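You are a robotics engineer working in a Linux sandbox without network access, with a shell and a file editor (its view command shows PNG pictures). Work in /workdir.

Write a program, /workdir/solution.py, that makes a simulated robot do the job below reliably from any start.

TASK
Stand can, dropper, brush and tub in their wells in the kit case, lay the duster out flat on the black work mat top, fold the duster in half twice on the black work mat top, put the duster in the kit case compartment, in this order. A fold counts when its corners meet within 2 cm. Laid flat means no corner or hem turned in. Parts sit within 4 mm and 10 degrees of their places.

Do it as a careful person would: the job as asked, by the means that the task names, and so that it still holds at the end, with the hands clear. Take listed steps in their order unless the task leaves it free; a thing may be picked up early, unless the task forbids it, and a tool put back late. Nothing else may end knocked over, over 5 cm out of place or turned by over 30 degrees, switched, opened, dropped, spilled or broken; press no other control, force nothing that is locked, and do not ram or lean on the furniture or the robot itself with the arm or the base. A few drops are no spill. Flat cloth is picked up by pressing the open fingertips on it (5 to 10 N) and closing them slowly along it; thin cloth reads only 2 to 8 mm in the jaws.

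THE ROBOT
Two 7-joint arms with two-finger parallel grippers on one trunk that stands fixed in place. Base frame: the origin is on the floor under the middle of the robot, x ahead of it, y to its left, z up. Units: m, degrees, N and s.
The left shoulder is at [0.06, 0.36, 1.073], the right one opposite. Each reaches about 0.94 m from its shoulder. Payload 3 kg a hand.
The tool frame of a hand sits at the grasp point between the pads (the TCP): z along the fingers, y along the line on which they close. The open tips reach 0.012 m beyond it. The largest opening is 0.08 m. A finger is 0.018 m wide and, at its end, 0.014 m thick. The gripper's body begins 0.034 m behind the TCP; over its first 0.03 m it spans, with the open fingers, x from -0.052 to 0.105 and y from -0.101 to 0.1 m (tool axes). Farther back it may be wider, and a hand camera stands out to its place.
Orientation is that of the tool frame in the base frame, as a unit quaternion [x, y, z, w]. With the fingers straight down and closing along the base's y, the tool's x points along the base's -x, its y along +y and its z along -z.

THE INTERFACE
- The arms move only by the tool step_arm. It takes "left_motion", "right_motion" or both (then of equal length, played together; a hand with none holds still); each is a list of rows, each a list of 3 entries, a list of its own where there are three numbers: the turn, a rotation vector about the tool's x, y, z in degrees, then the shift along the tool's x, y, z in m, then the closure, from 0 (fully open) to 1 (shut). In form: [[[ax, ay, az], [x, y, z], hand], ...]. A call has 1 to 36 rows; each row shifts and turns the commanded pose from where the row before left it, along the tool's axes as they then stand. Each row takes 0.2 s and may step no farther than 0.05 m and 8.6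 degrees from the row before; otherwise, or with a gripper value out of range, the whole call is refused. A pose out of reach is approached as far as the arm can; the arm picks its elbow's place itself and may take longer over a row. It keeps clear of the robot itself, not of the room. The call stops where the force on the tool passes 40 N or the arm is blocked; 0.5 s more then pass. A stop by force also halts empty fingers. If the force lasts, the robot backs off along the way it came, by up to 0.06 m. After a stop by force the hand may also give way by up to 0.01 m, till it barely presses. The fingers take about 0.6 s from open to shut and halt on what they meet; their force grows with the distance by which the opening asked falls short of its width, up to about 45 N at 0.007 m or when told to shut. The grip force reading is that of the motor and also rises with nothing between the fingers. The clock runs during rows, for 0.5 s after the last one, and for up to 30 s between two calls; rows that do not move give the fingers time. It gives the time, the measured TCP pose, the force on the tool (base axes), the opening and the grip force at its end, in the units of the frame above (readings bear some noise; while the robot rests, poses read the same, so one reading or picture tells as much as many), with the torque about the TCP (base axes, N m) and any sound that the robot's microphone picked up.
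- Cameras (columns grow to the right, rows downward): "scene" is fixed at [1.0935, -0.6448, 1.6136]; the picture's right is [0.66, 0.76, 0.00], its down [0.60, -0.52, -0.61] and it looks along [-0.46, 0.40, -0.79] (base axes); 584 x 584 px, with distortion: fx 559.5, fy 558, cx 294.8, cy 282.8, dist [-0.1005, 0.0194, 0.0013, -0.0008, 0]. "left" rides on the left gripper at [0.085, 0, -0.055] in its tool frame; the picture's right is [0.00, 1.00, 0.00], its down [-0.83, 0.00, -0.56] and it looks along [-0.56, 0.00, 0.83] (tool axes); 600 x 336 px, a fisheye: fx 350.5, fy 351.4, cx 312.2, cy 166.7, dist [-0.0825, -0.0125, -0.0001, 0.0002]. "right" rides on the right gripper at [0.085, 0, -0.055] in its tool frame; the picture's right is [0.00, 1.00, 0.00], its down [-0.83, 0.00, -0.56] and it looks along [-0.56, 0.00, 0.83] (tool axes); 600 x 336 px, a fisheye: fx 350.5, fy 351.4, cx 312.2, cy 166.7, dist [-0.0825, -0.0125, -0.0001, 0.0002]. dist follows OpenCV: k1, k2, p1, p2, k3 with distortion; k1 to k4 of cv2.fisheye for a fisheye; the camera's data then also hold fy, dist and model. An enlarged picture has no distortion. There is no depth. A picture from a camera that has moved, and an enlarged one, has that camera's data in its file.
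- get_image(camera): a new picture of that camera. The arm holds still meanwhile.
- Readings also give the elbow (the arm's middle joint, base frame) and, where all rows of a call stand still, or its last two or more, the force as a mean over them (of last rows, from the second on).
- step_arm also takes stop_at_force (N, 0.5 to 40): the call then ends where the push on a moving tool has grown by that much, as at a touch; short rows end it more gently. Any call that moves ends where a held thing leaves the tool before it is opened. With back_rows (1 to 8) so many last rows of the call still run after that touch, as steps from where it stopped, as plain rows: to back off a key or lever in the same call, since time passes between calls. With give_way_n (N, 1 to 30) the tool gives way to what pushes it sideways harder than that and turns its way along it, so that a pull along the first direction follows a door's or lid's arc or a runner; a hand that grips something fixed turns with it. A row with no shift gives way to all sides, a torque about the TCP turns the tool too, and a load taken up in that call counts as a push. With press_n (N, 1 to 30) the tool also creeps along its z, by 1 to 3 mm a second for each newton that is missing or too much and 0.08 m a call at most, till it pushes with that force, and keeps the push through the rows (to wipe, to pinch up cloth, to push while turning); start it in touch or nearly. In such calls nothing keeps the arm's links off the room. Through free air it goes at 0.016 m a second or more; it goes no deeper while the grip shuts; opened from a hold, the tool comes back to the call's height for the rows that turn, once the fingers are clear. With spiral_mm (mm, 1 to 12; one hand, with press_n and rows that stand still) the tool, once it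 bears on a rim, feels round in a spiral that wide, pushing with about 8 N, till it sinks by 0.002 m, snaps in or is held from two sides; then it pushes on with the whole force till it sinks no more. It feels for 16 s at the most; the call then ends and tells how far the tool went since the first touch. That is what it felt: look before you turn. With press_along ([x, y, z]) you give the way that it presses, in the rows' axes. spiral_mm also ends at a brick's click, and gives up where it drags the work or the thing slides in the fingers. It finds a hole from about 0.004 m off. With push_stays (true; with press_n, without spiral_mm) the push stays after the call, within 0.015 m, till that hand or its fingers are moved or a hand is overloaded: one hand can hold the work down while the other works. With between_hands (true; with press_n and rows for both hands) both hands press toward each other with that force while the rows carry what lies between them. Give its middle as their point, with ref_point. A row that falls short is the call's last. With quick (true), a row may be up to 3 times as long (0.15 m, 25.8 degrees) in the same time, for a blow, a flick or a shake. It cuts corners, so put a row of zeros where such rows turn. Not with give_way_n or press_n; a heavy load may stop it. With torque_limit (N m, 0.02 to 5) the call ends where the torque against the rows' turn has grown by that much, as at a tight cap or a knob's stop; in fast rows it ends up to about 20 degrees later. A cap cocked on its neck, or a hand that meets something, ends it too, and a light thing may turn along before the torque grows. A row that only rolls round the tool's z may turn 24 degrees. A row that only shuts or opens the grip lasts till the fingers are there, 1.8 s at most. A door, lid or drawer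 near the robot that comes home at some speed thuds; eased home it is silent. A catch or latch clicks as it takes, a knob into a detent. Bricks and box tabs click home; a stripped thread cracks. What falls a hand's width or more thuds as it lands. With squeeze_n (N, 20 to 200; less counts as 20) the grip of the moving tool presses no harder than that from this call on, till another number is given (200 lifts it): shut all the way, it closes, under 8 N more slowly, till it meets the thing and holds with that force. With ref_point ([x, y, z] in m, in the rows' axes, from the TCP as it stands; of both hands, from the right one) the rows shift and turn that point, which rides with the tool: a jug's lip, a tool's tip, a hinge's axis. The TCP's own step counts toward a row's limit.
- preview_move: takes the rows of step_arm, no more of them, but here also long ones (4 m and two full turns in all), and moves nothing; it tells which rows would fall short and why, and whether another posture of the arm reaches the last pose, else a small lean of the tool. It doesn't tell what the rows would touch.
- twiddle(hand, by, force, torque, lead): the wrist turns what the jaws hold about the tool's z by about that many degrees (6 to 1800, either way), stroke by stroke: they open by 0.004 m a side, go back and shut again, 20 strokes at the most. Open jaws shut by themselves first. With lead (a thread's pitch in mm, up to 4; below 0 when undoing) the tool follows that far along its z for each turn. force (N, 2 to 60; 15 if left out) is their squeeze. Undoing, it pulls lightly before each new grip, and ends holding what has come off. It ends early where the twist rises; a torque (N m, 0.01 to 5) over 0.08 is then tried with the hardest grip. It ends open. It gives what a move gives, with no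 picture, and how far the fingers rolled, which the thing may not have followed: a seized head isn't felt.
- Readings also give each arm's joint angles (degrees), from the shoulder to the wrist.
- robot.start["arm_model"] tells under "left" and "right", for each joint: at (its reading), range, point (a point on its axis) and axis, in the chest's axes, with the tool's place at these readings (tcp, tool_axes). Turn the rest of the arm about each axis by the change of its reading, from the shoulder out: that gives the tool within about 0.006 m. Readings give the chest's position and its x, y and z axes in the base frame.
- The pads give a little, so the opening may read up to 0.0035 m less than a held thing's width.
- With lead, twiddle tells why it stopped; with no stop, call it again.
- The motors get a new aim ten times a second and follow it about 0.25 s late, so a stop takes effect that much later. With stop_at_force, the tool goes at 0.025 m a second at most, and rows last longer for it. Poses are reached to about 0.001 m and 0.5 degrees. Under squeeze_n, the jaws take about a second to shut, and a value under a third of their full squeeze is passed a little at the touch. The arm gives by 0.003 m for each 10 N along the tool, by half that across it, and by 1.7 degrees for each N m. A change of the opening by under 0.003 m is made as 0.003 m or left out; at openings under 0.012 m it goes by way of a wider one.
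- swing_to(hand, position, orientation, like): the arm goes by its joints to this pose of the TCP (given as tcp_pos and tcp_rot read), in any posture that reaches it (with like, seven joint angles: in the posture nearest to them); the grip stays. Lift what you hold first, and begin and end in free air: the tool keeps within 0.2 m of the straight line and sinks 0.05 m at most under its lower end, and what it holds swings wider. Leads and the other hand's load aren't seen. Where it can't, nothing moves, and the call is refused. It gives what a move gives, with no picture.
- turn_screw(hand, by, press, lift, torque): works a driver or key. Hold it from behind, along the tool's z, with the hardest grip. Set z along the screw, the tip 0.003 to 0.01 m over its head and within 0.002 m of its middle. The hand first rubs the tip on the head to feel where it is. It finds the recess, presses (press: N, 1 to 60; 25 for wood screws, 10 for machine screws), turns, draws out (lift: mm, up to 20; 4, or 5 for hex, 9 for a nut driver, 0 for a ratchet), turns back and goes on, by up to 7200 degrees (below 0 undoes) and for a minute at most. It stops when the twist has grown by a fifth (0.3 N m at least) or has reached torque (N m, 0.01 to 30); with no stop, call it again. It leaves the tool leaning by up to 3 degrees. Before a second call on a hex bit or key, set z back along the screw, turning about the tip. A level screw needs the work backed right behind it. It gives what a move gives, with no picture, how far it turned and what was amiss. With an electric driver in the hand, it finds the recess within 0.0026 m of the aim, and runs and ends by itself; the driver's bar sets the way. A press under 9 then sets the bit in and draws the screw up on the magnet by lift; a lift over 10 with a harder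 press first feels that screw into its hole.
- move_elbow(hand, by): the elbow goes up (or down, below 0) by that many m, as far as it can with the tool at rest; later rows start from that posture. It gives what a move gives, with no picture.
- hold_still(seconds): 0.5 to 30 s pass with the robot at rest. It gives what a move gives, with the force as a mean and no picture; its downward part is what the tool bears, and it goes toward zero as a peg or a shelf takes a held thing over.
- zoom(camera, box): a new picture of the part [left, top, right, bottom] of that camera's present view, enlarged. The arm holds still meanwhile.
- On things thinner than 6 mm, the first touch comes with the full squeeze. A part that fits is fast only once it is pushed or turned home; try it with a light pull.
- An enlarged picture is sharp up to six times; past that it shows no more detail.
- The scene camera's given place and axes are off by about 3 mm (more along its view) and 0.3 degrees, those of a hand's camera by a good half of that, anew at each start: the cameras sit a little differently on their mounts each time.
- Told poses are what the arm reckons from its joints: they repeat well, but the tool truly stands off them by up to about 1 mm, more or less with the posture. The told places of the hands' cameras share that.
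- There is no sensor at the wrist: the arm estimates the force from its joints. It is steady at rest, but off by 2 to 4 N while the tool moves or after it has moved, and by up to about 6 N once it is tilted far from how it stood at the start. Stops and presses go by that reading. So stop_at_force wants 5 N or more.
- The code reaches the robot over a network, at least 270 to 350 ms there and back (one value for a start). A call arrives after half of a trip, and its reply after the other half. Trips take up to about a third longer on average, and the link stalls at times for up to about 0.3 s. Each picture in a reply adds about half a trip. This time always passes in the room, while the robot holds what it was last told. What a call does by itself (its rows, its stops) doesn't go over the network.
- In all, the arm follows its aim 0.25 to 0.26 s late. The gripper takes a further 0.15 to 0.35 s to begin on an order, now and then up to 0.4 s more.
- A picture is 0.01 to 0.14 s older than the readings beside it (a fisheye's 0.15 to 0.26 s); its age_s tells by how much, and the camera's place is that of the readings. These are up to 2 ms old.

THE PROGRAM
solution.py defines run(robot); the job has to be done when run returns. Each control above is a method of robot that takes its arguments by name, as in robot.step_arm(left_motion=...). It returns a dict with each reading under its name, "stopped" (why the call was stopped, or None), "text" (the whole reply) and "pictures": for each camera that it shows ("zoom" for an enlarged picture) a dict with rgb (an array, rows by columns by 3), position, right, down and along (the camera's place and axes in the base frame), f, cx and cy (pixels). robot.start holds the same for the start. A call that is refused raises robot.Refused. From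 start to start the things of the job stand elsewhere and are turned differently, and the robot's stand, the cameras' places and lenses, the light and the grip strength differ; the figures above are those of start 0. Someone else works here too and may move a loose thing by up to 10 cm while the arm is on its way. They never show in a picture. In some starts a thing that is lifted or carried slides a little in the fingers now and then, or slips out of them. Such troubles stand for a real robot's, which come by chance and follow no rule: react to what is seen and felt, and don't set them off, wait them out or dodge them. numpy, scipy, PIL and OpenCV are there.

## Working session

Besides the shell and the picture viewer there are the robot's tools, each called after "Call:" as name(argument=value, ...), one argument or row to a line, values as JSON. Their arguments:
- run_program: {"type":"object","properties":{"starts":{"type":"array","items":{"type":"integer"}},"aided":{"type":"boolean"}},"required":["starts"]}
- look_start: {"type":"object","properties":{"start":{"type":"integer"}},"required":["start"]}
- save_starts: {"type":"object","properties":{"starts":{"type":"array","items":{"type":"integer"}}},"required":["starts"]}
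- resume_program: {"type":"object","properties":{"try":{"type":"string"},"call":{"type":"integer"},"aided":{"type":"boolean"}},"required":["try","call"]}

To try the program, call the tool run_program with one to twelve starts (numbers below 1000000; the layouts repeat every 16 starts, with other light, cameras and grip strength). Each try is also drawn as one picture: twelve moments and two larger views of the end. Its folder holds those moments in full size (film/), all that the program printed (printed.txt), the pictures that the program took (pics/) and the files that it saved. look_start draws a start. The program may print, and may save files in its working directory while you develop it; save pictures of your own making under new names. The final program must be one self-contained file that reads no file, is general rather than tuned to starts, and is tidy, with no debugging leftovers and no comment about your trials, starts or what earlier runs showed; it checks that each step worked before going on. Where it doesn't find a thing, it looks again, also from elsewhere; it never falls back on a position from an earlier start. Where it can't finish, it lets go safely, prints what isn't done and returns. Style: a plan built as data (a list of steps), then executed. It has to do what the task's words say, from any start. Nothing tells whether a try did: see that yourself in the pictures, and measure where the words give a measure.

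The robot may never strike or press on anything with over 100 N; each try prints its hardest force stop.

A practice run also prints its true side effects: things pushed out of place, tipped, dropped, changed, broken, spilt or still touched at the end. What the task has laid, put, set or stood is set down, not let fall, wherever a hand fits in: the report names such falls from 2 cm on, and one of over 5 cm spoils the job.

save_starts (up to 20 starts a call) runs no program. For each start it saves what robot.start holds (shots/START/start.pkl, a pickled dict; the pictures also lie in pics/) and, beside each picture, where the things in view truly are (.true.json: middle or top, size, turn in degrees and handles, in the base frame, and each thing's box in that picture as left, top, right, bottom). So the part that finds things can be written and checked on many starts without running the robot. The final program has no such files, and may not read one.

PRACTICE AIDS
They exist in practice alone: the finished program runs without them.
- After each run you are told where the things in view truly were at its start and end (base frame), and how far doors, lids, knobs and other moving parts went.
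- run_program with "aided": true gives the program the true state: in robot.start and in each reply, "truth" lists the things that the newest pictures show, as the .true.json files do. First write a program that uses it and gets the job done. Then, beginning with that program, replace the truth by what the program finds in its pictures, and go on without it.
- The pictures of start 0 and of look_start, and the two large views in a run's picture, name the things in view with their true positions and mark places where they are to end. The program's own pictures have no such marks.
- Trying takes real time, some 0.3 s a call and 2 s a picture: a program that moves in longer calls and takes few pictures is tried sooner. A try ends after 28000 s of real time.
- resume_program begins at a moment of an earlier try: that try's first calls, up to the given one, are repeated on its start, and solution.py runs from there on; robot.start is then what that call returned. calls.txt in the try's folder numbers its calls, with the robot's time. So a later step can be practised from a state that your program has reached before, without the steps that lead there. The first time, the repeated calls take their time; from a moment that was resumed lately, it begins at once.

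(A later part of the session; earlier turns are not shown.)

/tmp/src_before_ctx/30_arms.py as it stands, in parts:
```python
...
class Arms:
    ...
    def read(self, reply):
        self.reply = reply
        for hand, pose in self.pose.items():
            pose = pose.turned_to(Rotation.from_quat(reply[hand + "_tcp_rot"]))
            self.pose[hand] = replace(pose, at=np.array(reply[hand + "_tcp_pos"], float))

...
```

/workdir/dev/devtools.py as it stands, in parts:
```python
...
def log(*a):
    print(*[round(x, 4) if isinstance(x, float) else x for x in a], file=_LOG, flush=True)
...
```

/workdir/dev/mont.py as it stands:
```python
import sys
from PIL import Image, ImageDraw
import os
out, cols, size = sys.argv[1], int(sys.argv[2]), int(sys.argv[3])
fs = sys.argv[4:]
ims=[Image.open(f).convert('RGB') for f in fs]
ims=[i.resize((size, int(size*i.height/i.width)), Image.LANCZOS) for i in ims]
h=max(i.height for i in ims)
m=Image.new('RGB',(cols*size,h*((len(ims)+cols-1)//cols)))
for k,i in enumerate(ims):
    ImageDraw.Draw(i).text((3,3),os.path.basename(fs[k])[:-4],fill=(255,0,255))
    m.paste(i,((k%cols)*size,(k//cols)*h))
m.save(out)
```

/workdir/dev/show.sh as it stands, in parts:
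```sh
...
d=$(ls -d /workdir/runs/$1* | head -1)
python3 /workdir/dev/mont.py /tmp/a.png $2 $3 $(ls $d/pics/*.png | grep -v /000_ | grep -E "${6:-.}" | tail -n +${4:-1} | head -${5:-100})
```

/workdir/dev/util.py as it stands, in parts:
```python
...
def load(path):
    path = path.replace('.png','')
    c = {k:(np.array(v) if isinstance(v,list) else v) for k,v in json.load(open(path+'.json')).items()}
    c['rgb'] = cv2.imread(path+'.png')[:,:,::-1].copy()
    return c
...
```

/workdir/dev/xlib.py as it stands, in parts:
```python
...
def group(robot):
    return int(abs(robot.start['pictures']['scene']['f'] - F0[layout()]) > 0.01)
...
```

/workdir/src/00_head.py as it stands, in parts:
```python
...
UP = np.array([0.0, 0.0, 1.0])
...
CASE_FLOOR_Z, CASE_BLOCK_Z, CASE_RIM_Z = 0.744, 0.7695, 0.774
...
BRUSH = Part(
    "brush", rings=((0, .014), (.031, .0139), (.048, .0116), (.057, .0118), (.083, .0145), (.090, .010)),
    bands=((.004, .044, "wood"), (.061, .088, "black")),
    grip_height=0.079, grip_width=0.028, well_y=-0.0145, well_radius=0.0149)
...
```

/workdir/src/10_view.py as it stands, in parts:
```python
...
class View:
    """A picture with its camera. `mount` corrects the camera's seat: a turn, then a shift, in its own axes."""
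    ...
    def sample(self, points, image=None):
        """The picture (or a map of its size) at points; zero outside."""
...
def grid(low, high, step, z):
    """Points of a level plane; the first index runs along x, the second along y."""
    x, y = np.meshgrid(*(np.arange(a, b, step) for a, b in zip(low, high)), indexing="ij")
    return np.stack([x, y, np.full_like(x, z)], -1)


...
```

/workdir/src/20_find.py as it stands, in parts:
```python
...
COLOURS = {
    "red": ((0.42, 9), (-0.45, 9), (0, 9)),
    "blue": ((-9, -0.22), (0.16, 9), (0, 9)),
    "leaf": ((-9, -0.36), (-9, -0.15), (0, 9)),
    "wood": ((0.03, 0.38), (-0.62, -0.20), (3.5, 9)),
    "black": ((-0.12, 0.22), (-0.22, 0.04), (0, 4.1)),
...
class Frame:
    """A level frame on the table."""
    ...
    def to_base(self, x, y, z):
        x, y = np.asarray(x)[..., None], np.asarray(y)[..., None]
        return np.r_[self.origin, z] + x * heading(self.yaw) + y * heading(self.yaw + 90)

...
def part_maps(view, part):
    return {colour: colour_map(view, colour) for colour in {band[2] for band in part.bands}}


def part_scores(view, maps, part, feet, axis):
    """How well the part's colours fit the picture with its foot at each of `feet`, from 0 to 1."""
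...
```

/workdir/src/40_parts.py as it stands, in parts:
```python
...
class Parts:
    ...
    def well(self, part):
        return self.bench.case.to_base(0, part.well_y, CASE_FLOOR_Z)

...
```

```bash
cd /workdir && cat runs/080_start106/printed.txt; grep -n "=====\|TROUBLE" runs/080_start106/log.txt | cut -c1-160; awk 'NR>=150' runs/080_start106/log.txt | grep -v "^#.*r8,stop_at_force=7 STOP\|^#.* r2  " | cut -c1-170 | head -150
```

```text
stand the brush in its well: the brush does not go into its well
stand the brush in its well: the brush cannot be made out
stand the brush in its well: it does not look right
stand the brush in its well: the brush cannot be made out
stand the brush in its well: the brush is not to be seen
stand the brush in its well: the brush is not to be seen
stand the brush in its well: the brush is not to be seen
stand the brush in its well: the brush cannot be made out
all done
f1 [-23,12][-14,13] w3.5/2.6 f2 54 [[13,-1],[12,0],[1,-23],[-26,24]] w4.3 end 38
1:===== find the mat and the case call 0
16:===== stand the can in its well call 9
57:===== stand the dropper in its well call 31
97:===== stand the brush in its well call 50
154:TROUBLE the brush does not go into its well
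155:===== recover stand the brush in its well call 95
175:===== stand the brush in its well call 104
255:TROUBLE the brush cannot be made out
256:===== recover stand the brush in its well call 150
274:===== stand the brush in its well call 157
442:===== recover stand the brush in its well call 224
460:===== stand the brush in its well call 231
759:TROUBLE the brush cannot be made out
760:===== recover stand the brush in its well call 383
780:===== stand the tub in its well call 390
838:===== stand the brush in its well call 415
869:TROUBLE the brush is not to be seen
870:===== recover stand the brush in its well call 433
890:===== stand the brush in its well call 440
921:TROUBLE the brush is not to be seen
922:===== recover stand the brush in its well call 458
942:===== stand the brush in its well call 465
1097:TROUBLE the brush is not to be seen
1098:===== recover stand the brush in its well call 556
1119:===== open the duster out on the mat call 563
1136:===== lay the duster flat call 577
1159:===== fold the duster once call 595
1175:===== fold the duster again call 607
1195:===== put the duster in the compartment call 623
1219:===== stand the brush in its well call 633
1454:TROUBLE the brush cannot be made out
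1455:===== recover stand the brush in its well call 766
#95 t=157.5 real=199 r1   | r [0.7981,-0.5332,0.8752] F[-1.8,-0.5,-0.3] w0.0261 g26.1 J[-17,50,5,72,0,57,-64]
TROUBLE the brush does not go into its well
===== recover stand the brush in its well call 95
#96 hold_still seconds=1.0
#97 t=164.6 real=206 r21   | r [0.7149,-0.1865,0.8347] F[-0.8,1.2,-1.3] w0.0261 g25.7 J[6,39,9,100,-5,39,-33]
#98 t=167.5 real=209 r15,stop_at_force=6 STOP row 10 (right hand): touch  | r [0.7143,-0.1869,0.8195] F[-1.0,-0.9,0.5] w0.0261 g26.1 J[6,40,9,100,-6,37,-33]
#99 t=168.9 real=211 r1   | r [0.7143,-0.1869,0.8194] F[-1.1,-0.9,0.5] w0.036 g0.1 J[6,40,9,100,-6,37,-33]
#100 t=170.6 real=212 r4   | r [0.7111,-0.1911,0.8743] F[-0.3,0.7,-0.9] w0.036 g0.0 J[6,34,10,101,-4,42,-33]
#101 t=173.7 real=214 r11   | r [0.5842,-0.5166,1.1178] F[-0.7,-0.5,0.2] w0.08 g0.1 J[-12,-2,-5,114,0,68,-16]
#102 zoom camera=right,box=[155, 0, 466, 310]
    follow_case Frame(origin=array([ 0.796 , -0.5178]), yaw=0.1602893351546995)
#103 t=176.9 real=219 r5   | r [0.7083,-0.5177,0.9657] F[-0.9,-1.3,-1.0] w0.08 g0.2 J[-12,21,-3,111,8,34,-20]
#104 zoom camera=right,box=[157, 0, 469, 312]
    fills_well can True
    fills_well dropper True
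    fills_well brush False
    fills_well tub False
    fit_wells [ 0.8008 -0.5177] 0.11 1.0
    fit_part can [ 0.8024 -0.4454  0.7433] [-0.2 -0.4] 0.94 err [ 1.2  1.2 -0.7] tilt 0
    sits_at can True
    fit_part dropper [ 0.802  -0.4917  0.7441] [-0.6 -0.2] 0.96 err [1.6 0.2 0.1] tilt 0
    sits_at dropper True
===== stand the brush in its well call 104
#105 t=180.8 real=224 r10   | r [0.6937,-0.1346,0.9963] F[-2.1,-0.4,-0.3] w0.08 g0.1 J[24,26,-6,94,2,60,89]
#106 zoom camera=right,box=[197, 10, 432, 245]
#107 t=186.1 real=228 r19   | r [0.6959,-0.2385,0.9962] F[0.2,-0.6,-0.6] w0.08 g0.1 J[0,21,12,101,-5,58,-57]
#108 zoom camera=right,box=[195, 10, 430, 245]
    find_fallen_part brush 2
#109 t=190.2 real=233 r10   | r [0.6586,-0.1859,0.997] F[-0.6,-1.2,-0.7] w0.08 g0.1 J[12,17,5,107,-1,56,18]
#110 zoom camera=right,box=[194, 12, 428, 246]
    find_fallen_part brush 2
    find_fallen_part brush 2
#111 t=196.4 real=241 r13   | r [0.7505,-0.1809,1.0559] F[-0.6,-1.7,2.1] w0.08 g0.1 J[25,34,-10,72,-6,78,108]
#112 zoom camera=right,box=[69, 0, 375, 306]
    fit_part brush [ 0.7099 -0.1814  0.7421] [-0.1 -0.1] 0.91 err [-0.2  0.5  0.1] tilt 0
    fit_part brush [ 0.7099 -0.1811  0.7421] [-0.1 -0.4] 0.91 err [-0.2  0.6  0.1] tilt 0
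    find_fallen_part brush 1 [ 0.7099 -0.1811  0.7421] [-0.0025 -0.0067  1.    ] err [-0.2  0.6  0.1] tilt 0
#113 t=199.5 real=246 r4   | r [0.6901,-0.1294,0.9972] F[0.0,-1.1,0.4] w0.08 g0.0 J[23,25,-3,95,1,60,89]
#114 zoom camera=right,box=[195, 11, 429, 245]
#115 t=204.7 real=251 r19   | r [0.6907,-0.2332,0.9968] F[-0.9,0.8,-0.9] w0.08 g0.0 J[-1,21,14,102,-6,58,-55]
#116 zoom camera=right,box=[195, 11, 429, 246]
    find_fallen_part brush 2
#117 t=209.0 real=256 r10   | r [0.6538,-0.1819,0.9969] F[0.1,-1.0,-0.4] w0.08 g0.1 J[10,16,7,108,-2,56,18]
#118 zoom camera=right,box=[195, 12, 430, 246]
    find_fallen_part brush 2
    find_fallen_part brush 2
#119 t=215.5 real=265 r13   | r [0.7505,-0.1829,1.0559] F[0.0,-1.0,-0.3] w0.08 g0.1 J[23,34,-8,72,-7,78,108]
#120 zoom camera=right,box=[70, 0, 377, 307]
    fit_part brush [ 0.71   -0.1816  0.742 ] [-0.1 -0.1] 0.91 err [-0.1  0.3  0. ] tilt 0
    fit_part brush [ 0.71   -0.1813  0.7421] [-0.1 -0.3] 0.91 err [-0.1  0.4  0.1] tilt 0
    find_fallen_part brush 1 [ 0.71   -0.1813  0.7421] [-0.0021 -0.0055  1.    ] err [-0.1  0.4  0.1] tilt 0
#121 t=218.6 real=269 r4   | r [0.6907,-0.1293,0.9969] F[-0.8,-1.2,0.3] w0.08 g0.0 J[21,25,-1,95,0,60,90]
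#122 zoom camera=right,box=[194, 11, 429, 245]
#123 t=224.0 real=275 r19   | r [0.6908,-0.2339,0.9974] F[-1.2,0.3,-0.4] w0.08 g0.0 J[-3,21,16,102,-7,58,-55]
#124 zoom camera=right,box=[195, 12, 429, 246]
    find_fallen_part brush 2
#125 t=228.6 real=280 r10   | r [0.6538,-0.182,0.9968] F[-0.2,-0.3,0.2] w0.08 g0.1 J[9,17,9,108,-3,56,19]
#126 zoom camera=right,box=[195, 13, 429, 247]
    find_fallen_part brush 2
    find_fallen_part brush 2
#127 t=234.8 real=287 r13   | r [0.7505,-0.1826,1.0556] F[-0.4,1.1,1.2] w0.08 g0.1 J[22,34,-7,72,-8,78,108]
#128 zoom camera=right,box=[69, 0, 376, 307]
    fit_part brush [ 0.7099 -0.1818  0.742 ] [ 0.1 -0.1] 0.87 err [-0.   0.1  0. ] tilt 0
    fit_part brush [ 0.7098 -0.1815  0.7421] [-0.1 -0.3] 0.91 err [-0.4  0.2  0.1] tilt 0
    find_fallen_part brush 1 [ 0.7098 -0.1815  0.7421] [-0.0025 -0.0058  1.    ] err [-0.4  0.2  0.1] tilt 0
#129 t=237.5 real=291 r4   | r [0.69,-0.1294,0.997] F[0.9,0.7,-0.5] w0.08 g0.0 J[20,25,0,95,0,60,90]
#130 zoom camera=right,box=[195, 12, 429, 246]
#131 t=242.9 real=297 r19   | r [0.6913,-0.2335,0.9971] F[-1.6,0.0,0.7] w0.08 g0.0 J[-4,21,17,102,-8,58,-54]
#132 zoom camera=right,box=[195, 13, 429, 247]
    find_fallen_part brush 2
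#133 t=247.4 real=302 r10   | r [0.6534,-0.1814,0.9975] F[1.1,-1.4,-0.6] w0.08 g0.2 J[8,16,10,108,-3,55,19]
#134 zoom camera=right,box=[195, 11, 428, 245]
    find_fallen_part brush 2
    find_fallen_part brush 2
#135 t=253.7 real=309 r13   | r [0.7508,-0.182,1.0552] F[1.0,-1.6,0.4] w0.08 g0.0 J[20,34,-3,71,-10,78,109]
#136 zoom camera=right,box=[70, 0, 377, 307]
    fit_part brush [ 0.7097 -0.1817  0.742 ] [-0.1 -0.2] 0.91 err [-0.4  0.2  0. ] tilt 0
    fit_part brush [ 0.7097 -0.1815  0.7421] [-0.1 -0.3] 0.91 err [-0.4  0.2  0.1] tilt 0
    find_fallen_part brush 1 [ 0.7097 -0.1815  0.7421] [-0.0024 -0.006   1.    ] err [-0.4  0.2  0.1] tilt 0
#137 t=256.5 real=313 r4   | r [0.6901,-0.1305,0.9965] F[0.2,-0.6,-0.5] w0.08 g0.1 J[17,25,4,95,-2,60,91]
#138 zoom camera=right,box=[194, 9, 429, 244]
#139 t=261.8 real=318 r19   | r [0.6903,-0.2337,0.9963] F[-0.9,0.6,-0.1] w0.08 g0.0 J[-7,21,21,102,-8,58,-53]
#140 zoom camera=right,box=[194, 10, 429, 245]
    find_fallen_part brush 2
#141 t=265.9 real=322 r10   | r [0.6542,-0.1823,0.9971] F[-0.8,-0.2,0.0] w0.08 g0.1 J[4,17,13,108,-5,56,20]
#142 zoom camera=right,box=[196, 12, 430, 246]
    find_fallen_part brush 2
    find_fallen_part brush 2
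#143 t=271.4 real=328 r13   | r [0.7503,-0.1818,1.0548] F[-0.5,0.1,0.1] w0.08 g0.1 J[20,34,-3,71,-10,78,110]
#144 zoom camera=right,box=[69, 0, 377, 307]
    fit_part brush [ 0.7096 -0.1819  0.7421] [-0.1 -0.1] 0.92 err [-0.4 -0.   0.1] tilt 0
    fit_part brush [ 0.7096 -0.1817  0.7421] [-0.1 -0.3] 0.93 err [-0.5  0.1  0.1] tilt 0
    find_fallen_part brush 1 [ 0.7096 -0.1817  0.7421] [-0.0024 -0.0045  1.    ] err [-0.5  0.1  0.1] tilt 0
#145 t=274.3 real=333 r4   | r [0.6906,-0.1285,0.9975] F[-1.1,-0.5,0.9] w0.08 g0.0 J[14,25,7,95,-3,60,92]
#146 zoom camera=right,box=[194, 14, 427, 247]
#147 t=279.6 real=337 r19   | r [0.6903,-0.2351,0.9974] F[0.7,-0.4,0.1] w0.08 g0.1 J[-9,22,23,102,-10,58,-52]
#148 zoom camera=right,box=[196, 13, 429, 247]
    find_fallen_part brush 2
#149 t=284.1 real=343 r10   | r [0.6539,-0.182,0.9979] F[0.9,0.3,-0.2] w0.08 g0.1 J[2,17,16,108,-5,56,21]
#150 zoom camera=right,box=[195, 11, 429, 244]
    find_fallen_part brush 2
    find_fallen_part brush 2
TROUBLE the brush cannot be made out
===== recover stand the brush in its well call 150
#151 hold_still seconds=1.0
#152 t=289.6 real=350 r1   | r [0.6538,-0.1821,0.9977] F[0.9,0.3,-0.2] w0.08 g0.0 J[2,17,16,108,-5,56,20]
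#153 t=291.3 real=351 r4   | r [0.6533,-0.1821,1.0429] F[-0.7,-0.9,-0.7] w0.08 g0.0 J[2,14,16,105,-4,61,20]
#154 t=293.9 real=353 r8   | r [0.5862,-0.5185,1.1164] F[-0.5,0.4,-0.5] w0.08 g0.0 J[-16,-1,0,113,0,68,-17]
#155 zoom camera=right,box=[155, 0, 467, 311]
    follow_case Frame(origin=array([ 0.796 , -0.5178]), yaw=0.11242042133276371)
#156 t=297.0 real=357 r5   | r [0.708,-0.5184,0.9662] F[-2.4,-0.9,-0.5] w0.08 g0.1 J[-18,21,4,111,4,34,-17]
#157 zoom camera=right,box=[158, 0, 470, 311]
    fills_well can True
    fills_well dropper True
    fills_well brush False
    fills_well tub False
    fit_wells [ 0.8009 -0.5177] 0.07 1.0
    fit_part can [ 0.8023 -0.4452  0.7434] [-0.1 -0.5] 0.93 err [ 1.2  1.3 -0.6] tilt 0
    sits_at can True
    fit_part dropper [ 0.802  -0.4916  0.7441] [-0.7 -0.2] 0.95 err [1.6 0.3 0.1] tilt 0
    sits_at dropper True
===== stand the brush in its well call 157
#158 t=301.4 real=362 r13   | r [0.7504,-0.1818,1.0553] F[-0.4,0.1,1.3] w0.08 g0.1 J[22,34,-7,72,-8,78,108]
#159 zoom camera=right,box=[69, 0, 376, 307]
    fit_part brush [ 0.7097 -0.1817  0.742 ] [-0.1 -0.1] 0.91 err [-0.3  0.2  0. ] tilt 0
    fit_part brush [ 0.7097 -0.1815  0.7421] [-0.1 -0.3] 0.91 err [-0.4  0.3  0.1] tilt 0
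    find_fallen_part brush 1 [ 0.7097 -0.1815  0.7421] [-0.0017 -0.0054  1.    ] err [-0.4  0.3  0.1] tilt 0
    fit_part tub [ 0.5842 -0.3355  0.7401] [-0.1 -0.2] 0.87 err [-0.9 -2.6 -1.6] tilt 3
    fit_part tub [ 0.5852 -0.3322  0.7402] [-0.7 -2.7] 0.94 err [-0.2 -1.  -1.5] tilt 3
    fit_part tub [ 0.5753 -0.3355  0.7661] [31.8 47.6] 0.3 err [ 11.6  29.3 -15.3] tilt 3
    fit_part tub [ 0.5747 -0.3354  0.7682] [32.1 47.3] 0.3 err [ 11.1  29.2 -14.5] tilt 3
    fit_part tub [ 0.5823 -0.3137  0.764 ] [ 9.7 49.4] 0.3 err [ 3.7 52.4  2.2] tilt 3
    fit_part tub [ 0.5826 -0.3124  0.7652] [12.4 49.4] 0.36 err [ 6.  53.7  2.7] tilt 3
    find_fallen_part tub 1 [ 0.5852 -0.3322  0.7402] [-0.0124 -0.0465  0.9988] err [-0.2 -1.  -1.5] tilt 3
#160 t=304.6 real=366 r4   | r [0.6902,-0.1296,0.9972] F[-0.1,-0.9,-0.9] w0.08 g0.1 J[20,25,0,95,0,60,90]
#161 zoom camera=right,box=[195, 12, 429, 246]
#162 t=309.9 real=371 r19   | r [0.6901,-0.2345,0.9968] F[-1.0,-0.3,-0.4] w0.08 g0.1 J[-4,21,17,102,-7,58,-54]
#163 zoom camera=right,box=[193, 13, 427, 247]
    find_fallen_part brush 2
#164 t=314.3 real=376 r10   | r [0.6544,-0.1821,0.9971] F[-0.6,-1.0,0.7] w0.08 g0.1 J[8,17,10,108,-4,55,20]
#165 zoom camera=right,box=[197, 10, 431, 244]
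    find_fallen_part brush 2
    find_fallen_part brush 2
#166 t=320.6 real=383 r13   | r [0.7504,-0.1806,1.0549] F[0.5,1.2,-0.6] w0.08 g0.0 J[22,34,-6,72,-8,78,108]
#167 zoom camera=right,box=[68, 0, 375, 306]
    fit_part brush [ 0.7094 -0.1815  0.7421] [-0.1 -0.2] 0.92 err [-0.6  0.4  0.1] tilt 0
    fit_part brush [ 0.7095 -0.1813  0.7421] [-0.1 -0.3] 0.93 err [-0.6  0.4  0.1] tilt 0
    find_fallen_part brush 1 [ 0.7095 -0.1813  0.7421] [-0.0019 -0.0057  1.    ] err [-0.6  0.4  0.1] tilt 0
    fit_part tub [ 0.5838 -0.3353  0.7401] [-0.  -0.2] 0.83 err [-1.2 -2.5 -1.6] tilt 3
    fit_part tub [ 0.5849 -0.3324  0.7402] [-0.7 -2.4] 0.95 err [-0.5 -1.  -1.5] tilt 3
```

```bash
cd /workdir && cat dev/devtools.py | head -120; ls runs/080_start106/pics | sed -n 1,10p; ls runs/080_start106/ ; cat dev/t_f6.py; python3 dev/t_f6.py '0[67]*' | tail -50
```

```text
# ======== dev only
import time, traceback, pickle
_LOG = open('log.txt', 'w')
np.set_printoptions(precision=4, suppress=True, linewidth=200)
def log(*a):
    print(*[round(x, 4) if isinstance(x, float) else x for x in a], file=_LOG, flush=True)
TRUTH = {}
_NAMES = {'can': 'spray can', 'dropper': 'oil dropper', 'brush': 'dusting brush', 'tub': 'swab tub'}
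class Spy:
    def __init__(s, robot):
        s._r = robot; s.start = dict(robot.start); s.Refused = robot.Refused; s.n = 0; s.t0 = time.time()
        if not s.start.get('pictures') or len(s.start['pictures']) < 3:
            s.start['pictures'] = {}
            for c in ('scene', 'left', 'right'):
                r = robot.get_image(camera=c); s._t(r); s.start['pictures'][c] = r['pictures'][c]
        s._t(robot.start)
    def _t(s, r):
        for t in r.get('truth', []) or []: TRUTH[t['name']] = t
    def __getattr__(s, name):
        f = getattr(s._r, name)
        def g(**kw):
            r = f(**kw); s.n += 1; s._t(r)
            o = ','.join(f"{k[0]}{len(v)}" if k.endswith('motion') else f'{k}={v}' for k, v in kw.items())
            if name == 'step_arm':
                log(f"#{s.n} t={r['clock']} real={time.time()-s.t0:.0f}", o, 'STOP ' + str(r['stopped']).replace('the force on the tool changed by as much as was asked; the commanded pose now lies on the row\'s line, as far along as the tool got', 'touch').replace('stopped in ', '') if r['stopped'] else '', r.get('sound', ''),
                    *[f"| {h[0]} {r[h+'_tcp_pos']} F{r[h+'_wrist_force']} w{r[h+'_width']} g{r[h+'_gripper_force']} J{[round(j) for j in r[h+'_joint angles']]}".replace(', ', ',') for h in ('left', 'right') if h + '_motion' in kw])
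                extra = {k: v for k, v in r.items() if k not in s._r.start and k not in ('truth', 'pictures', 'arm_model') and 'joints allow' not in k and 'stopped in' not in k and 'mean force' not in k}
                if extra: log('    extra', extra)
            else:
                log(f"#{s.n}", name, o, *[v for k, v in r.items() if 'fall short' in k])
            return r
        return g
def _wrap(name, show):
    f = globals()[name]
    def g(*a, **k):
        r = f(*a, **k)
        try: log('   ', name, *show(r, *a, **k))
        except Exception as e: log('   ', name, 'logfail', e)
        return r
    globals()[name] = g
def _vs(part, foot, axis):
    t = TRUTH.get(_NAMES[part.name])
    return '' if t is None else f"err {((foot + axis * part.height / 2 - t['centre']) * 1e3).round(1)} tilt {t.get('tilt')}"
_wrap('fit_part', lambda r, v, p, *a, **k: (p.name, r[0], np.degrees(r[1][:2]).round(1), round(r[2], 2), _vs(p, r[0], r[1])))
_wrap('find_fallen_part', lambda r, v, p, *a, **k: (p.name, len(v), *((*r, _vs(p, *r)) if r else ())))
_wrap('fills_well', lambda r, v, p, *a, **k: (p.name, r))
_wrap('sits_at', lambda r, v, p, *a, **k: (p.name, r))
_wrap('follow_case', lambda r, *a, **k: (r,))
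_wrap('fit_wells', lambda r, *a, **k: (r[0].origin, round(r[0].yaw, 2), round(r[2], 2)))
_wrap('find_case', lambda r, *a, **k: (r,))
_wrap('find_mat', lambda r, *a, **k: (r,))
_fw = fit_wells
def fit_wells(*a, **k):
    r = _fw(*a, **k)
    if len(a[0]) > 1: log('mount', list(map(float, r[1].round(6))))
    return r
000_left.json
000_left.png
000_right.json
000_right.png
000_scene.json
000_scene.png
004_zoom.json
004_zoom.png
006_zoom.json
006_zoom.png
calls.txt
film
film.png
log.txt
pics
printed.txt
solution.py
"""corner offsets (across: + toward the open edge; along: + trailing) of strip, square and stowed square, relative to their mean"""
import sys,json,numpy as np,glob
def frame(r):
    C=np.array(r['C'])[:,:2]; Q=np.array(r['Q'])[:,:2]; m=C.mean(0); Q=np.roll(Q,-np.linalg.norm(Q-m,axis=1).argmin(),0)
    v=Q[1]-Q[2]+Q[0]-Q[3]; v/=np.linalg.norm(v); return (C-m)@np.array([[v[1],-v[0]],v]).T*1e3
def md(X): return max(np.linalg.norm(p-q) for p in X for q in X)
f=lambda X:' '.join(f"{v:3.0f}" for v in X)
S=[];E=[]
for run in sys.argv[1:]:
  for d in sorted(glob.glob(f'/workdir/runs/{run}')):
    L=open(d+'/log.txt').read().splitlines(); R=[json.loads(l[4:]) for l in L if l.startswith('REC')]
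    s=[r for r in R if r.get('aim')==3 and r['got']==3]; q=[r for r in R if r.get('aim')==4 and r['got']==4]; e=[r for r in R if r.get('aim')==5]
    if not (s and q): continue
    C=np.array(s[-1]['C']); h=np.radians(160); F=np.array([[-np.cos(h),-np.sin(h),0],[np.cos(h-np.pi/2),np.sin(h-np.pi/2),0]]).T*1e3
    a=frame(q[0]); t=f"{d.split('/')[-1]:12} f1 {f((C[3]-C[0])@F)} {f((C[2]-C[1])@F)} | {f(a[:,0])} / {f(a[:,1])} ={md(a):3.0f}"; S.append(a)
    if e: b=frame(e[-1]); t+=f" | {f(b[:,0])} / {f(b[:,1])} ={md(b):3.0f}"; E.append(b)
    print(t, *[w for w in open(d+'/printed.txt').read().split() if w[0]=='w' and w[1:2].isdigit()])
for X in (S,E):
    if X: X=np.median(X,0); print('median', f(X[:,0]), '/', f(X[:,1]))
061_start14  f1  -6  -4  -3  -2 |   7   4  -7  -4 /  -1  -9   3   6 = 17 |   9   4  -5  -9 / -10  -0   9   1 = 24
062_start14  f1  -6  -4  -3  -2 |   7   9  -5 -11 /  -1 -11   2  10 = 29 w8.5 w7.9 w2.0 w2.0 w2.0 w2.2
068_start1   f1   6   2   4   1 |  -1  -8   2   7 /   4   2  -8   2 = 15 |  -0  -8   1   8 /   4  -1  -5   2 = 16 w3.4/4.9 w4.0
068_start10  f1   8   2   1   0 | -10   2   1   8 /  11  -3 -11   2 = 24 | -12   3   3   7 /   9  -5  -6   2 = 21 w3.6/4.2 w4.6
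068_start12  f1   4   0   1   3 |   0  -5   1   4 /   5   2  -7   0 = 12 |   1  -5  -1   4 /   3  -0  -4   1 =  9 w3.9/4.5 w4.5
068_start14  f1   5   3   2   2 |  -3  -7   6   3 /  -1  11  -9  -1 = 24 |  -3  -7   6   3 /  -4  15  -8  -3 = 26 w3.2/3.6 w3.4 w2.0 w2.2 w2.0
068_start2   f1   7   2   1   3 |  -1  -6   1   6 /   4   1  -6   2 = 12 |  -0  -5  -1   7 /   3  -1  -3   2 = 12 w3.9/5.0 w4.1
068_start3   f1   8   2   2   2 |  -2  -5   2   5 /   4   1  -7   2 = 11 |  -1  -5   1   6 /   4  -2  -5   3 = 12 w3.8/4.8 w4.5
068_start4   f1   7   1   2   2 | -17   8   9   0 /  12  -5 -10   3 = 34 | -21   8  11   2 /  11  -3  -9   1 = 37 w3.6/4.3 w2.2 w2.2 w2.2 w2.4
068_start5   f1   9   1   3   1 | -12  -0   4   8 /  16  -5 -12   1 = 32 | -10  -1   3   8 /  11  -5  -6   0 = 22 w3.7/4.1 w4.6
068_start6   f1   6   3   4  -1 | -13  -2   6   8 /  16  -5 -12   2 = 33 | -11  -2   3   9 /  11  -5  -5  -0 = 23 w3.6/3.9 w4.5
068_start7   f1   5   4   3   3 |  -5 -11   7   9 /  10   5 -12  -2 = 25 |  -6 -12   5  14 /  11   9 -10 -10 = 32 w3.8/3.6 w2.0 w2.0 w2.0 w2.0
068_start8   f1   6   1   2   1 |  -5  -2   3   4 /   6  -0  -8   2 = 16 |  -6  -2   3   5 /   5  -3  -5   3 = 14 w3.5/3.7 w3.5 w3.5 w3.5 w3.5
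068_start9   f1   8   2   4   3 |   2 -12  -0  11 /   2   0  -6   3 = 23 |  -1 -11  -0  13 /   6   5  -4  -8 = 27 w3.4/5.0 w2.2 w2.3 w2.2 w2.2
070_start1   f1   6   1   2  -0 |  -4  -2  -1   6 /   5   0  -7   2 = 13 |  -6  -2   0   7 /  10   2  -6  -6 = 21 w59.2/58.6 w4.7/3.8 w2.0 w2.2
070_start11  f1   4   6   4   6 |  -1  -9   2   8 /   4   5 -10   1 = 18 |  -2  -9   2   9 /   7   7  -8  -6 = 22 w3.5/4.1 w2.3 w2.0
070_start14  f1   6   2   2   1 |  -0  -7   2   5 /   3   2  -7   3 = 12 |  -0  -6  -0   7 /   3  -2  -5   3 = 14 w3.8/4.5 w4.0
070_start15  f1   6   0   2  -0 |  -4  -5   3   6 /   5   0  -6   0 = 13 |  -7  -9  -1  16 /  11   5   2 -19 = 38 w60.8/58.5 w3.4/4.0 w3.2
070_start4   f1   7   1   1   3 |  -2  -6   1   7 /   6   1  -6  -1 = 14 |  -2  -6   0   8 /   6  -1  -5   0 = 13 w3.8/4.1 w4.3
070_start5   f1   9   1   3   1 |  -3  -6   3   6 /   4   1  -7   2 = 12 |  -5  -5   2   7 /   4  -2  -4   1 = 12 w3.7/4.1 w4.9
070_start6   f1   7   1   2   1 |  -2  -4   1   5 /   2  -0  -7   5 = 12 |  -2  -4  -0   6 /   3  -2  -3   3 = 12 w3.3/3.9 w3.9
070_start7   f1   6   2   2   2 |  -8  -1   3   6 /  14  -6 -10   2 = 26 |  -6  -3   0   8 /  12  -2  -2  -8 = 24 w3.8/4.0 w6.6
070_start8   f1   7   2   2   2 |  -0  -6   2   5 /   2   1  -7   4 = 11 |  -0  -6   0   6 /   3  -1  -4   2 = 12 w3.5/4.3 w3.5
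median  -2  -5   2   6 /   4   0  -7   2
median  -2  -5   0   7 /   6  -1  -5   1
```

```bash
cd /workdir && cat > /tmp/t.py <<'E'
import glob,json,sys
src=''.join(open(f).read() for f in sorted(glob.glob('/workdir/src/[0-8]*.py'))); exec(src)
from PIL import Image
def pic(p):
    d=json.load(open(p+'.json')); d['rgb']=np.array(Image.open(p+'.png').convert('RGB')); return d
mount=np.array([2.5e-05, 0.000607, 0.000101, 0.00097, -7.8e-05, 0.000629])
foot=np.array([[0.7099,-0.1815,0.742]])
for n in (107,109,111,113):
    v=View(pic(f'/workdir/runs/080_start106/pics/{n:03d}_zoom'),mount)
    m=part_maps(v,BRUSH)
    print(n, part_scores(v,m,BRUSH,foot,UP), [ (c, float(v.sample(foot+[0,0,h],m[c]))) for c,h in (('wood',0.02),('black',0.08))], v.sample(foot+[0.03,0.03,0],m['black']))
E
python3 /tmp/t.py; python3 dev/mont.py /tmp/m.png 4 380 runs/080_start106/pics/{107,109,111,113}_zoom.png
```

```text
Traceback (most recent call last):
  File "/tmp/t.py", line 9, in <module>
    v=View(pic(f'/workdir/runs/080_start106/pics/{n:03d}_zoom'),mount)
           ~~~^^^^^^^^^^^^^^^^^^^^^^^^^^^^^^^^^^^^^^^^^^^^^^^^^
  File "/tmp/t.py", line 5, in pic
    d=json.load(open(p+'.json')); d['rgb']=np.array(Image.open(p+'.png').convert('RGB')); return d
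                ~~~~^^^^^^^^^^^
FileNotFoundError: [Errno 2] No such file or directory: '/workdir/runs/080_start106/pics/107_zoom.json'
Traceback (most recent call last):
  File "/workdir/dev/mont.py", line 6, in <module>
    ims=[Image.open(f).convert('RGB') for f in fs]
         ~~~~~~~~~~^^^
FileNotFoundError: [Errno 2] No such file or directory: 'runs/080_start106/pics/107_zoom.png'
```

View /tmp/m.png

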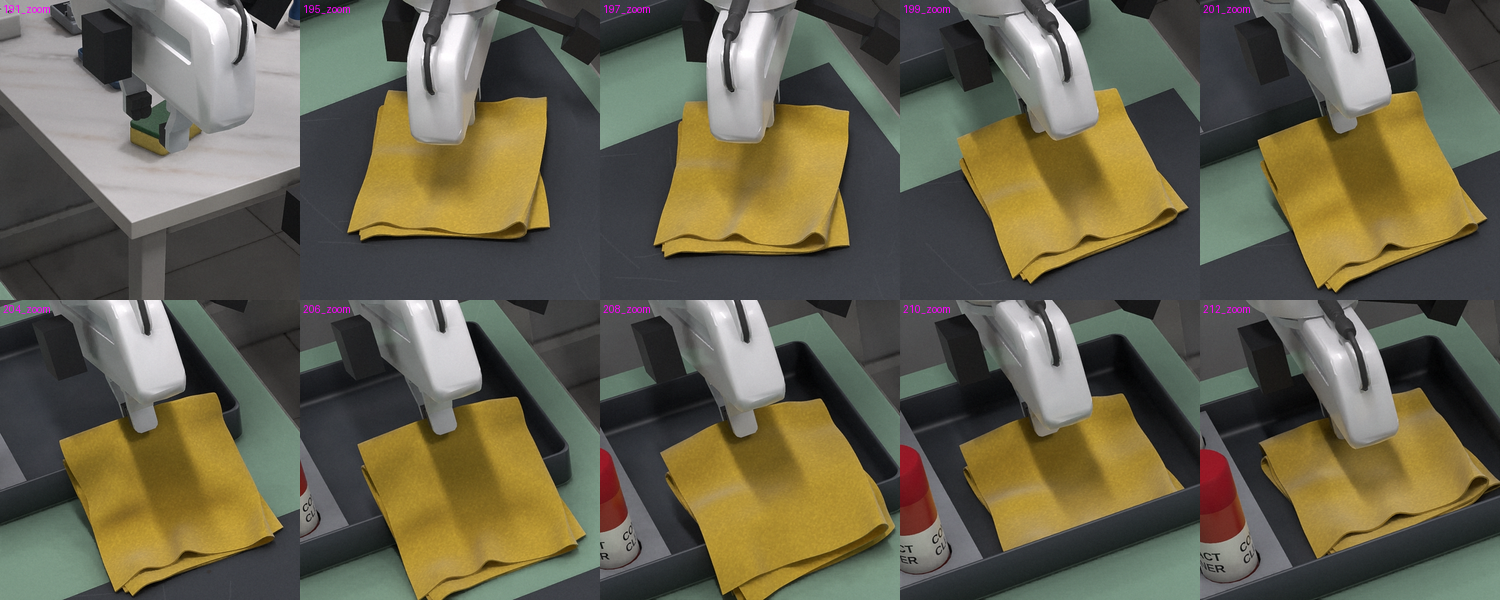

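```bash
cd /workdir && ls -la runs/081_start1/pics | sed -n 1,30p; cat runs/081_start1/pics/191_zoom.json; echo; cat runs/081_start1/pics/195_zoom.json; echo; ls runs/080_start106/pics | grep png | tr '\n' ' ' | cut -c1-900; python3 dev/mont.py /tmp/m2.png 4 300 runs/081_start1/pics/19*_zoom.png
```

```text
total 6964
drwxr-xr-x 2 agent agent   4096 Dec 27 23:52 .
drwxr-xr-x 4 agent agent   4096 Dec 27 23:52 ..
-rw-r--r-- 1 agent agent    196 Jan  1  1970 186_zoom.json
-rw-r--r-- 1 agent agent 423494 Jan  1  1970 186_zoom.png
-rw-r--r-- 1 agent agent    277 Jan  1  1970 187_scene.json
-rw-r--r-- 1 agent agent 497413 Jan  1  1970 187_scene.png
-rw-r--r-- 1 agent agent    277 Jan  1  1970 188_left.json
-rw-r--r-- 1 agent agent 273264 Jan  1  1970 188_left.png
-rw-r--r-- 1 agent agent    274 Jan  1  1970 189_right.json
-rw-r--r-- 1 agent agent 254841 Jan  1  1970 189_right.png
-rw-r--r-- 1 agent agent    195 Jan  1  1970 190_zoom.json
-rw-r--r-- 1 agent agent 424019 Jan  1  1970 190_zoom.png
-rw-r--r-- 1 agent agent    199 Jan  1  1970 191_zoom.json
-rw-r--r-- 1 agent agent 460786 Jan  1  1970 191_zoom.png
-rw-r--r-- 1 agent agent    199 Jan  1  1970 195_zoom.json
-rw-r--r-- 1 agent agent 462209 Jan  1  1970 195_zoom.png
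-rw-r--r-- 1 agent agent    198 Jan  1  1970 197_zoom.json
-rw-r--r-- 1 agent agent 465775 Jan  1  1970 197_zoom.png
-rw-r--r-- 1 agent agent    199 Jan  1  1970 199_zoom.json
-rw-r--r-- 1 agent agent 476874 Jan  1  1970 199_zoom.png
-rw-r--r-- 1 agent agent    198 Jan  1  1970 201_zoom.json
-rw-r--r-- 1 agent agent 473924 Jan  1  1970 201_zoom.png
-rw-r--r-- 1 agent agent    199 Jan  1  1970 204_zoom.json
-rw-r--r-- 1 agent agent 475379 Jan  1  1970 204_zoom.png
-rw-r--r-- 1 agent agent    199 Jan  1  1970 206_zoom.json
-rw-r--r-- 1 agent agent 476229 Jan  1  1970 206_zoom.png
-rw-r--r-- 1 agent agent    198 Jan  1  1970 208_zoom.json
-rw-r--r-- 1 agent agent 479238 Jan  1  1970 208_zoom.png
-rw-r--r-- 1 agent agent    200 Jan  1  1970 210_zoom.json
{"position": [0.9461, 0.4402, 1.5129], "right": [-0.8672, 0.4979, 0.0], "down": [0.3707, 0.6457, -0.6675], "along": [-0.3324, -0.5789, -0.7446], "f": 1937.2, "cx": 251.7, "cy": 918.1, "age_s": 0.045}
{"position": [0.9461, 0.4402, 1.5129], "right": [-0.8672, 0.4979, 0.0], "down": [0.3707, 0.6457, -0.6675], "along": [-0.3324, -0.5789, -0.7446], "f": 2694.0, "cx": 650.6, "cy": 307.2, "age_s": 0.041}
000_left.png 000_right.png 000_scene.png 004_zoom.png 006_zoom.png 009_zoom.png 012_zoom.png 014_zoom.png 015_zoom.png 019_right.png 020_zoom.png 026_zoom.png 028_zoom.png 029_right.png 040_zoom.png 044_right.png 045_zoom.png 050_zoom.png 053_zoom.png 054_right.png 064_zoom.png 068_right.png 069_zoom.png 074_zoom.png 077_zoom.png 078_right.png 127_zoom.png 130_zoom.png 132_zoom.png 134_zoom.png 137_zoom.png 140_zoom.png 142_zoom.png 144_zoom.png 147_zoom.png 149_zoom.png 151_zoom.png 154_zoom.png 156_zoom.png 158_zoom.png 161_zoom.png 163_zoom.png 165_zoom.png 168_zoom.png 170_zoom.png 172_zoom.png 174_zoom.png 177_zoom.png 179_zoom.png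 181_zoom.png 183_zoom.png 189_zoom.png 191_zoom.png 193_zoom.png 196_zoom.png 198_zoom.png 200_zoom.png 202_zoom.png 205_zoom.png 207_zoom.png 209_zoom.png 212_zoom.png 213_zoom.png 215_zoom.png 217_zoom.png 219_zoom.png 222_zoom.png 224_zoom.png 226_zoom
```

View /tmp/m2.png

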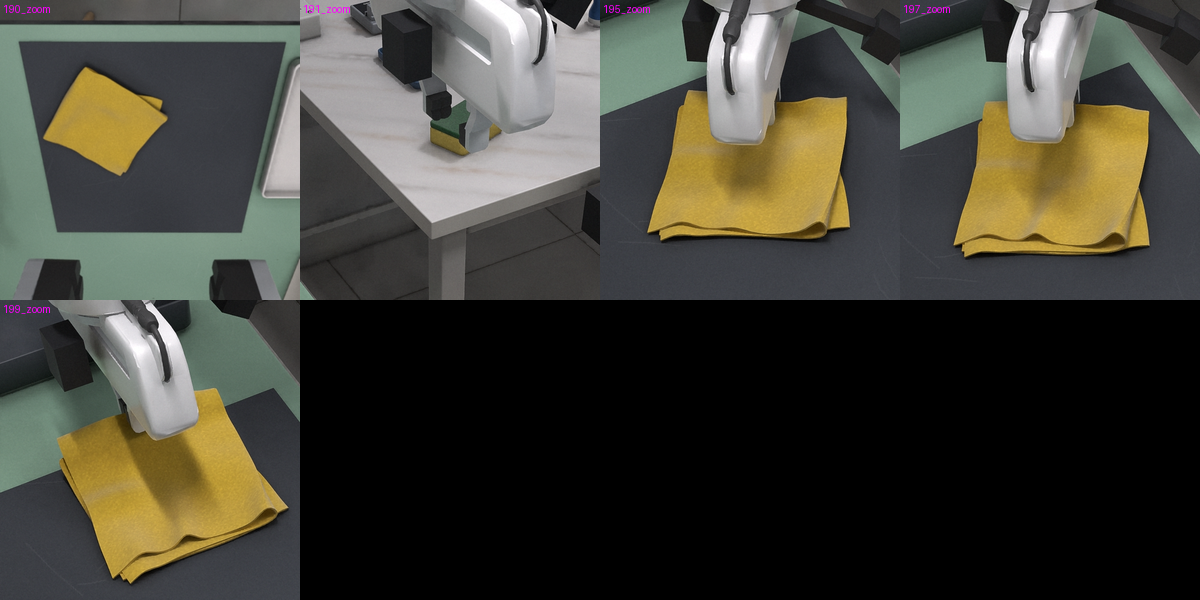

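```bash
cd /workdir && sed -i 's/(107,109,111,113)/(132,134,137,140)/' /tmp/t.py && python3 /tmp/t.py; python3 dev/mont.py /tmp/m.png 4 380 runs/080_start106/pics/{132,134,137,140}_zoom.png
```

```text
132 [0.30568603] [('wood', 1.0), ('black', 0.0)] [0.]
134 [0.31739894] [('wood', 1.0), ('black', 0.0)] [0.]
137 [0.26593014] [('wood', 1.0), ('black', 0.0)] [0.]
140 [0.26805035] [('wood', 0.0), ('black', 0.0)] [0.01316963]/tmp/t.py:11: DeprecationWarning: Conversion of an array with ndim > 0 to a scalar is deprecated, and will error in future. Ensure you extract a single element from your array before performing this operation. (Deprecated NumPy 1.25.)
  print(n, part_scores(v,m,BRUSH,foot,UP), [ (c, float(v.sample(foot+[0,0,h],m[c]))) for c,h in (('wood',0.02),('black',0.08))], v.sample(foot+[0.03,0.03,0],m['black']))
```

View /tmp/m.png

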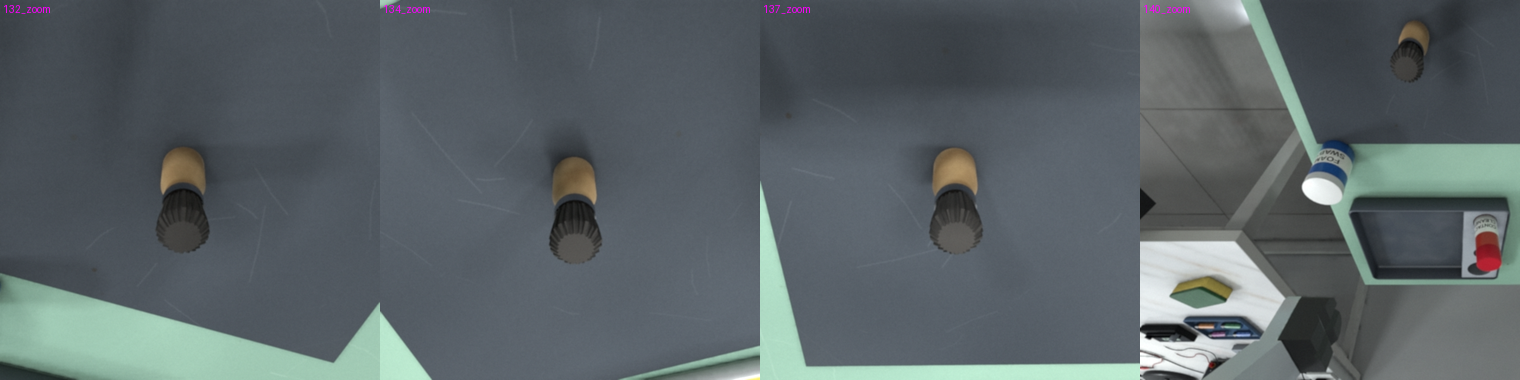

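```bash
cd /workdir && cat > dev/t_black.py <<'E'
import glob,json,sys,re,os
src=''.join(open(f).read() for f in sorted(glob.glob('/workdir/src/[0-8]*.py'))); exec(src)
from PIL import Image
def pic(p):
    d=json.load(open(p[:-4]+'.json')); d['rgb']=np.array(Image.open(p).convert('RGB')); return d
def pictures(d):
    L=open(d+'/log.txt').read().splitlines()
    P=[p for p in sorted(glob.glob(d+'/pics/*.png'),key=lambda p:int(os.path.basename(p).split('_')[0])) if not os.path.basename(p).startswith('000')]
    I=[i for i,l in enumerate(L) if re.match(r'#\d+ (zoom|get_image)',l)]
    m=[l for l in L if l.startswith('mount')]
    if len(P)!=len(I) or not m: return
    for p,i in zip(P,I):
        j=i+1
        while j<len(L) and L[j].startswith(' '): j+=1
        yield p,np.array(eval(m[-1][6:])),L[i+1:j]
if __name__=='__main__':
  rows=[];fw=[]
  for d in sorted(glob.glob('/workdir/runs/0[78]0_*')+glob.glob('/workdir/runs/068_*')):
    for p,mount,ls in pictures(d):
        f=[l for l in ls if l.strip().startswith('fit_part brush')]
        w=[l for l in ls if l.strip().startswith('fills_well brush')]
        if not (len(f)==2 or w): continue
        v=View(pic(p),mount); r=[]
        if w:
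            c=[l for l in ls if 'fit_wells' in l]
            if not c: continue
            o=np.array(re.search(r'\[(.*?)\]',c[0]).group(1).split(),float); well=Frame(o,0.).to_base(0,BRUSH.well_y,CASE_FLOOR_Z)
            above = replace(BRUSH, bands=BRUSH.bands[1:]); feet = grid(well[:2] - 0.006, well[:2] + 0.007, 0.002, well[2]).reshape(-1, 3)
        else: feet=np.array([re.search(r'\[(.*?)\]',f[1]).group(1).split()],float); above=BRUSH
        for lim in (4.1,4.4,4.6,4.8):
            COLOURS['black']=(*COLOURS['black'][:2],(0,lim)); r.append(part_scores(v,part_maps(v,above),above,feet,UP).max())
        (fw if w else rows).append(r+([w[0].endswith('True')] if w else []))
  np.set_printoptions(precision=2,suppress=True)
  rows=np.array(rows);fw=np.array(fw)
  print(len(rows));print(np.percentile(rows,[0,5,25,50],axis=0))
  for k in (0,1): print(k,(fw[:,-1]==k).sum()); print(np.percentile(fw[fw[:,-1]==k][:,:-1],[0,5,50,95,100],axis=0))
E
python3 dev/t_black.py
```

```text
94
[[0.05 0.15 0.15 0.12]
 [0.1  0.19 0.18 0.18]
 [0.25 0.39 0.4  0.4 ]
 [0.49 0.79 0.74 0.73]]
0 85
[[0.03 0.03 0.03 0.04]
 [0.03 0.04 0.04 0.05]
 [0.05 0.06 0.07 0.08]
 [0.42 0.86 0.97 0.95]
 [0.5  0.97 1.   0.98]]
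1 41
[[0.44 0.62 0.62 0.62]
 [0.54 0.83 0.84 0.82]
 [0.8  0.96 0.95 0.92]
 [0.95 1.03 1.01 0.98]
 [0.96 1.03 1.02 0.99]]
```

```bash
cd /workdir && sed -i 's/^        (fw if w else rows)/        if w and not w[0].endswith("True") and r[1]>0.25: print(p, np.round(r,2))\n        (fw if w else rows)/' dev/t_black.py && python3 dev/t_black.py | head -20
```

```text
/workdir/runs/080_start106/pics/265_zoom.png [0.41 0.83 0.96 0.95]
/workdir/runs/080_start106/pics/273_zoom.png [0.47 0.9  0.97 0.97]
/workdir/runs/080_start106/pics/467_zoom.png [0.5  0.97 0.97 0.96]
/workdir/runs/080_start106/pics/493_zoom.png [0.43 0.91 0.97 0.96]
/workdir/runs/080_start106/pics/519_zoom.png [0.44 0.89 0.97 0.95]
/workdir/runs/080_start106/pics/694_zoom.png [0.42 0.87 1.   0.98]
94
[[0.05 0.15 0.15 0.12]
 [0.1  0.19 0.18 0.18]
 [0.25 0.39 0.4  0.4 ]
 [0.49 0.79 0.74 0.73]]
0 85
[[0.03 0.03 0.03 0.04]
 [0.03 0.04 0.04 0.05]
 [0.05 0.06 0.07 0.08]
 [0.42 0.86 0.97 0.95]
 [0.5  0.97 1.   0.98]]
1 41
[[0.44 0.62 0.62 0.62]
 [0.54 0.83 0.84 0.82]
```

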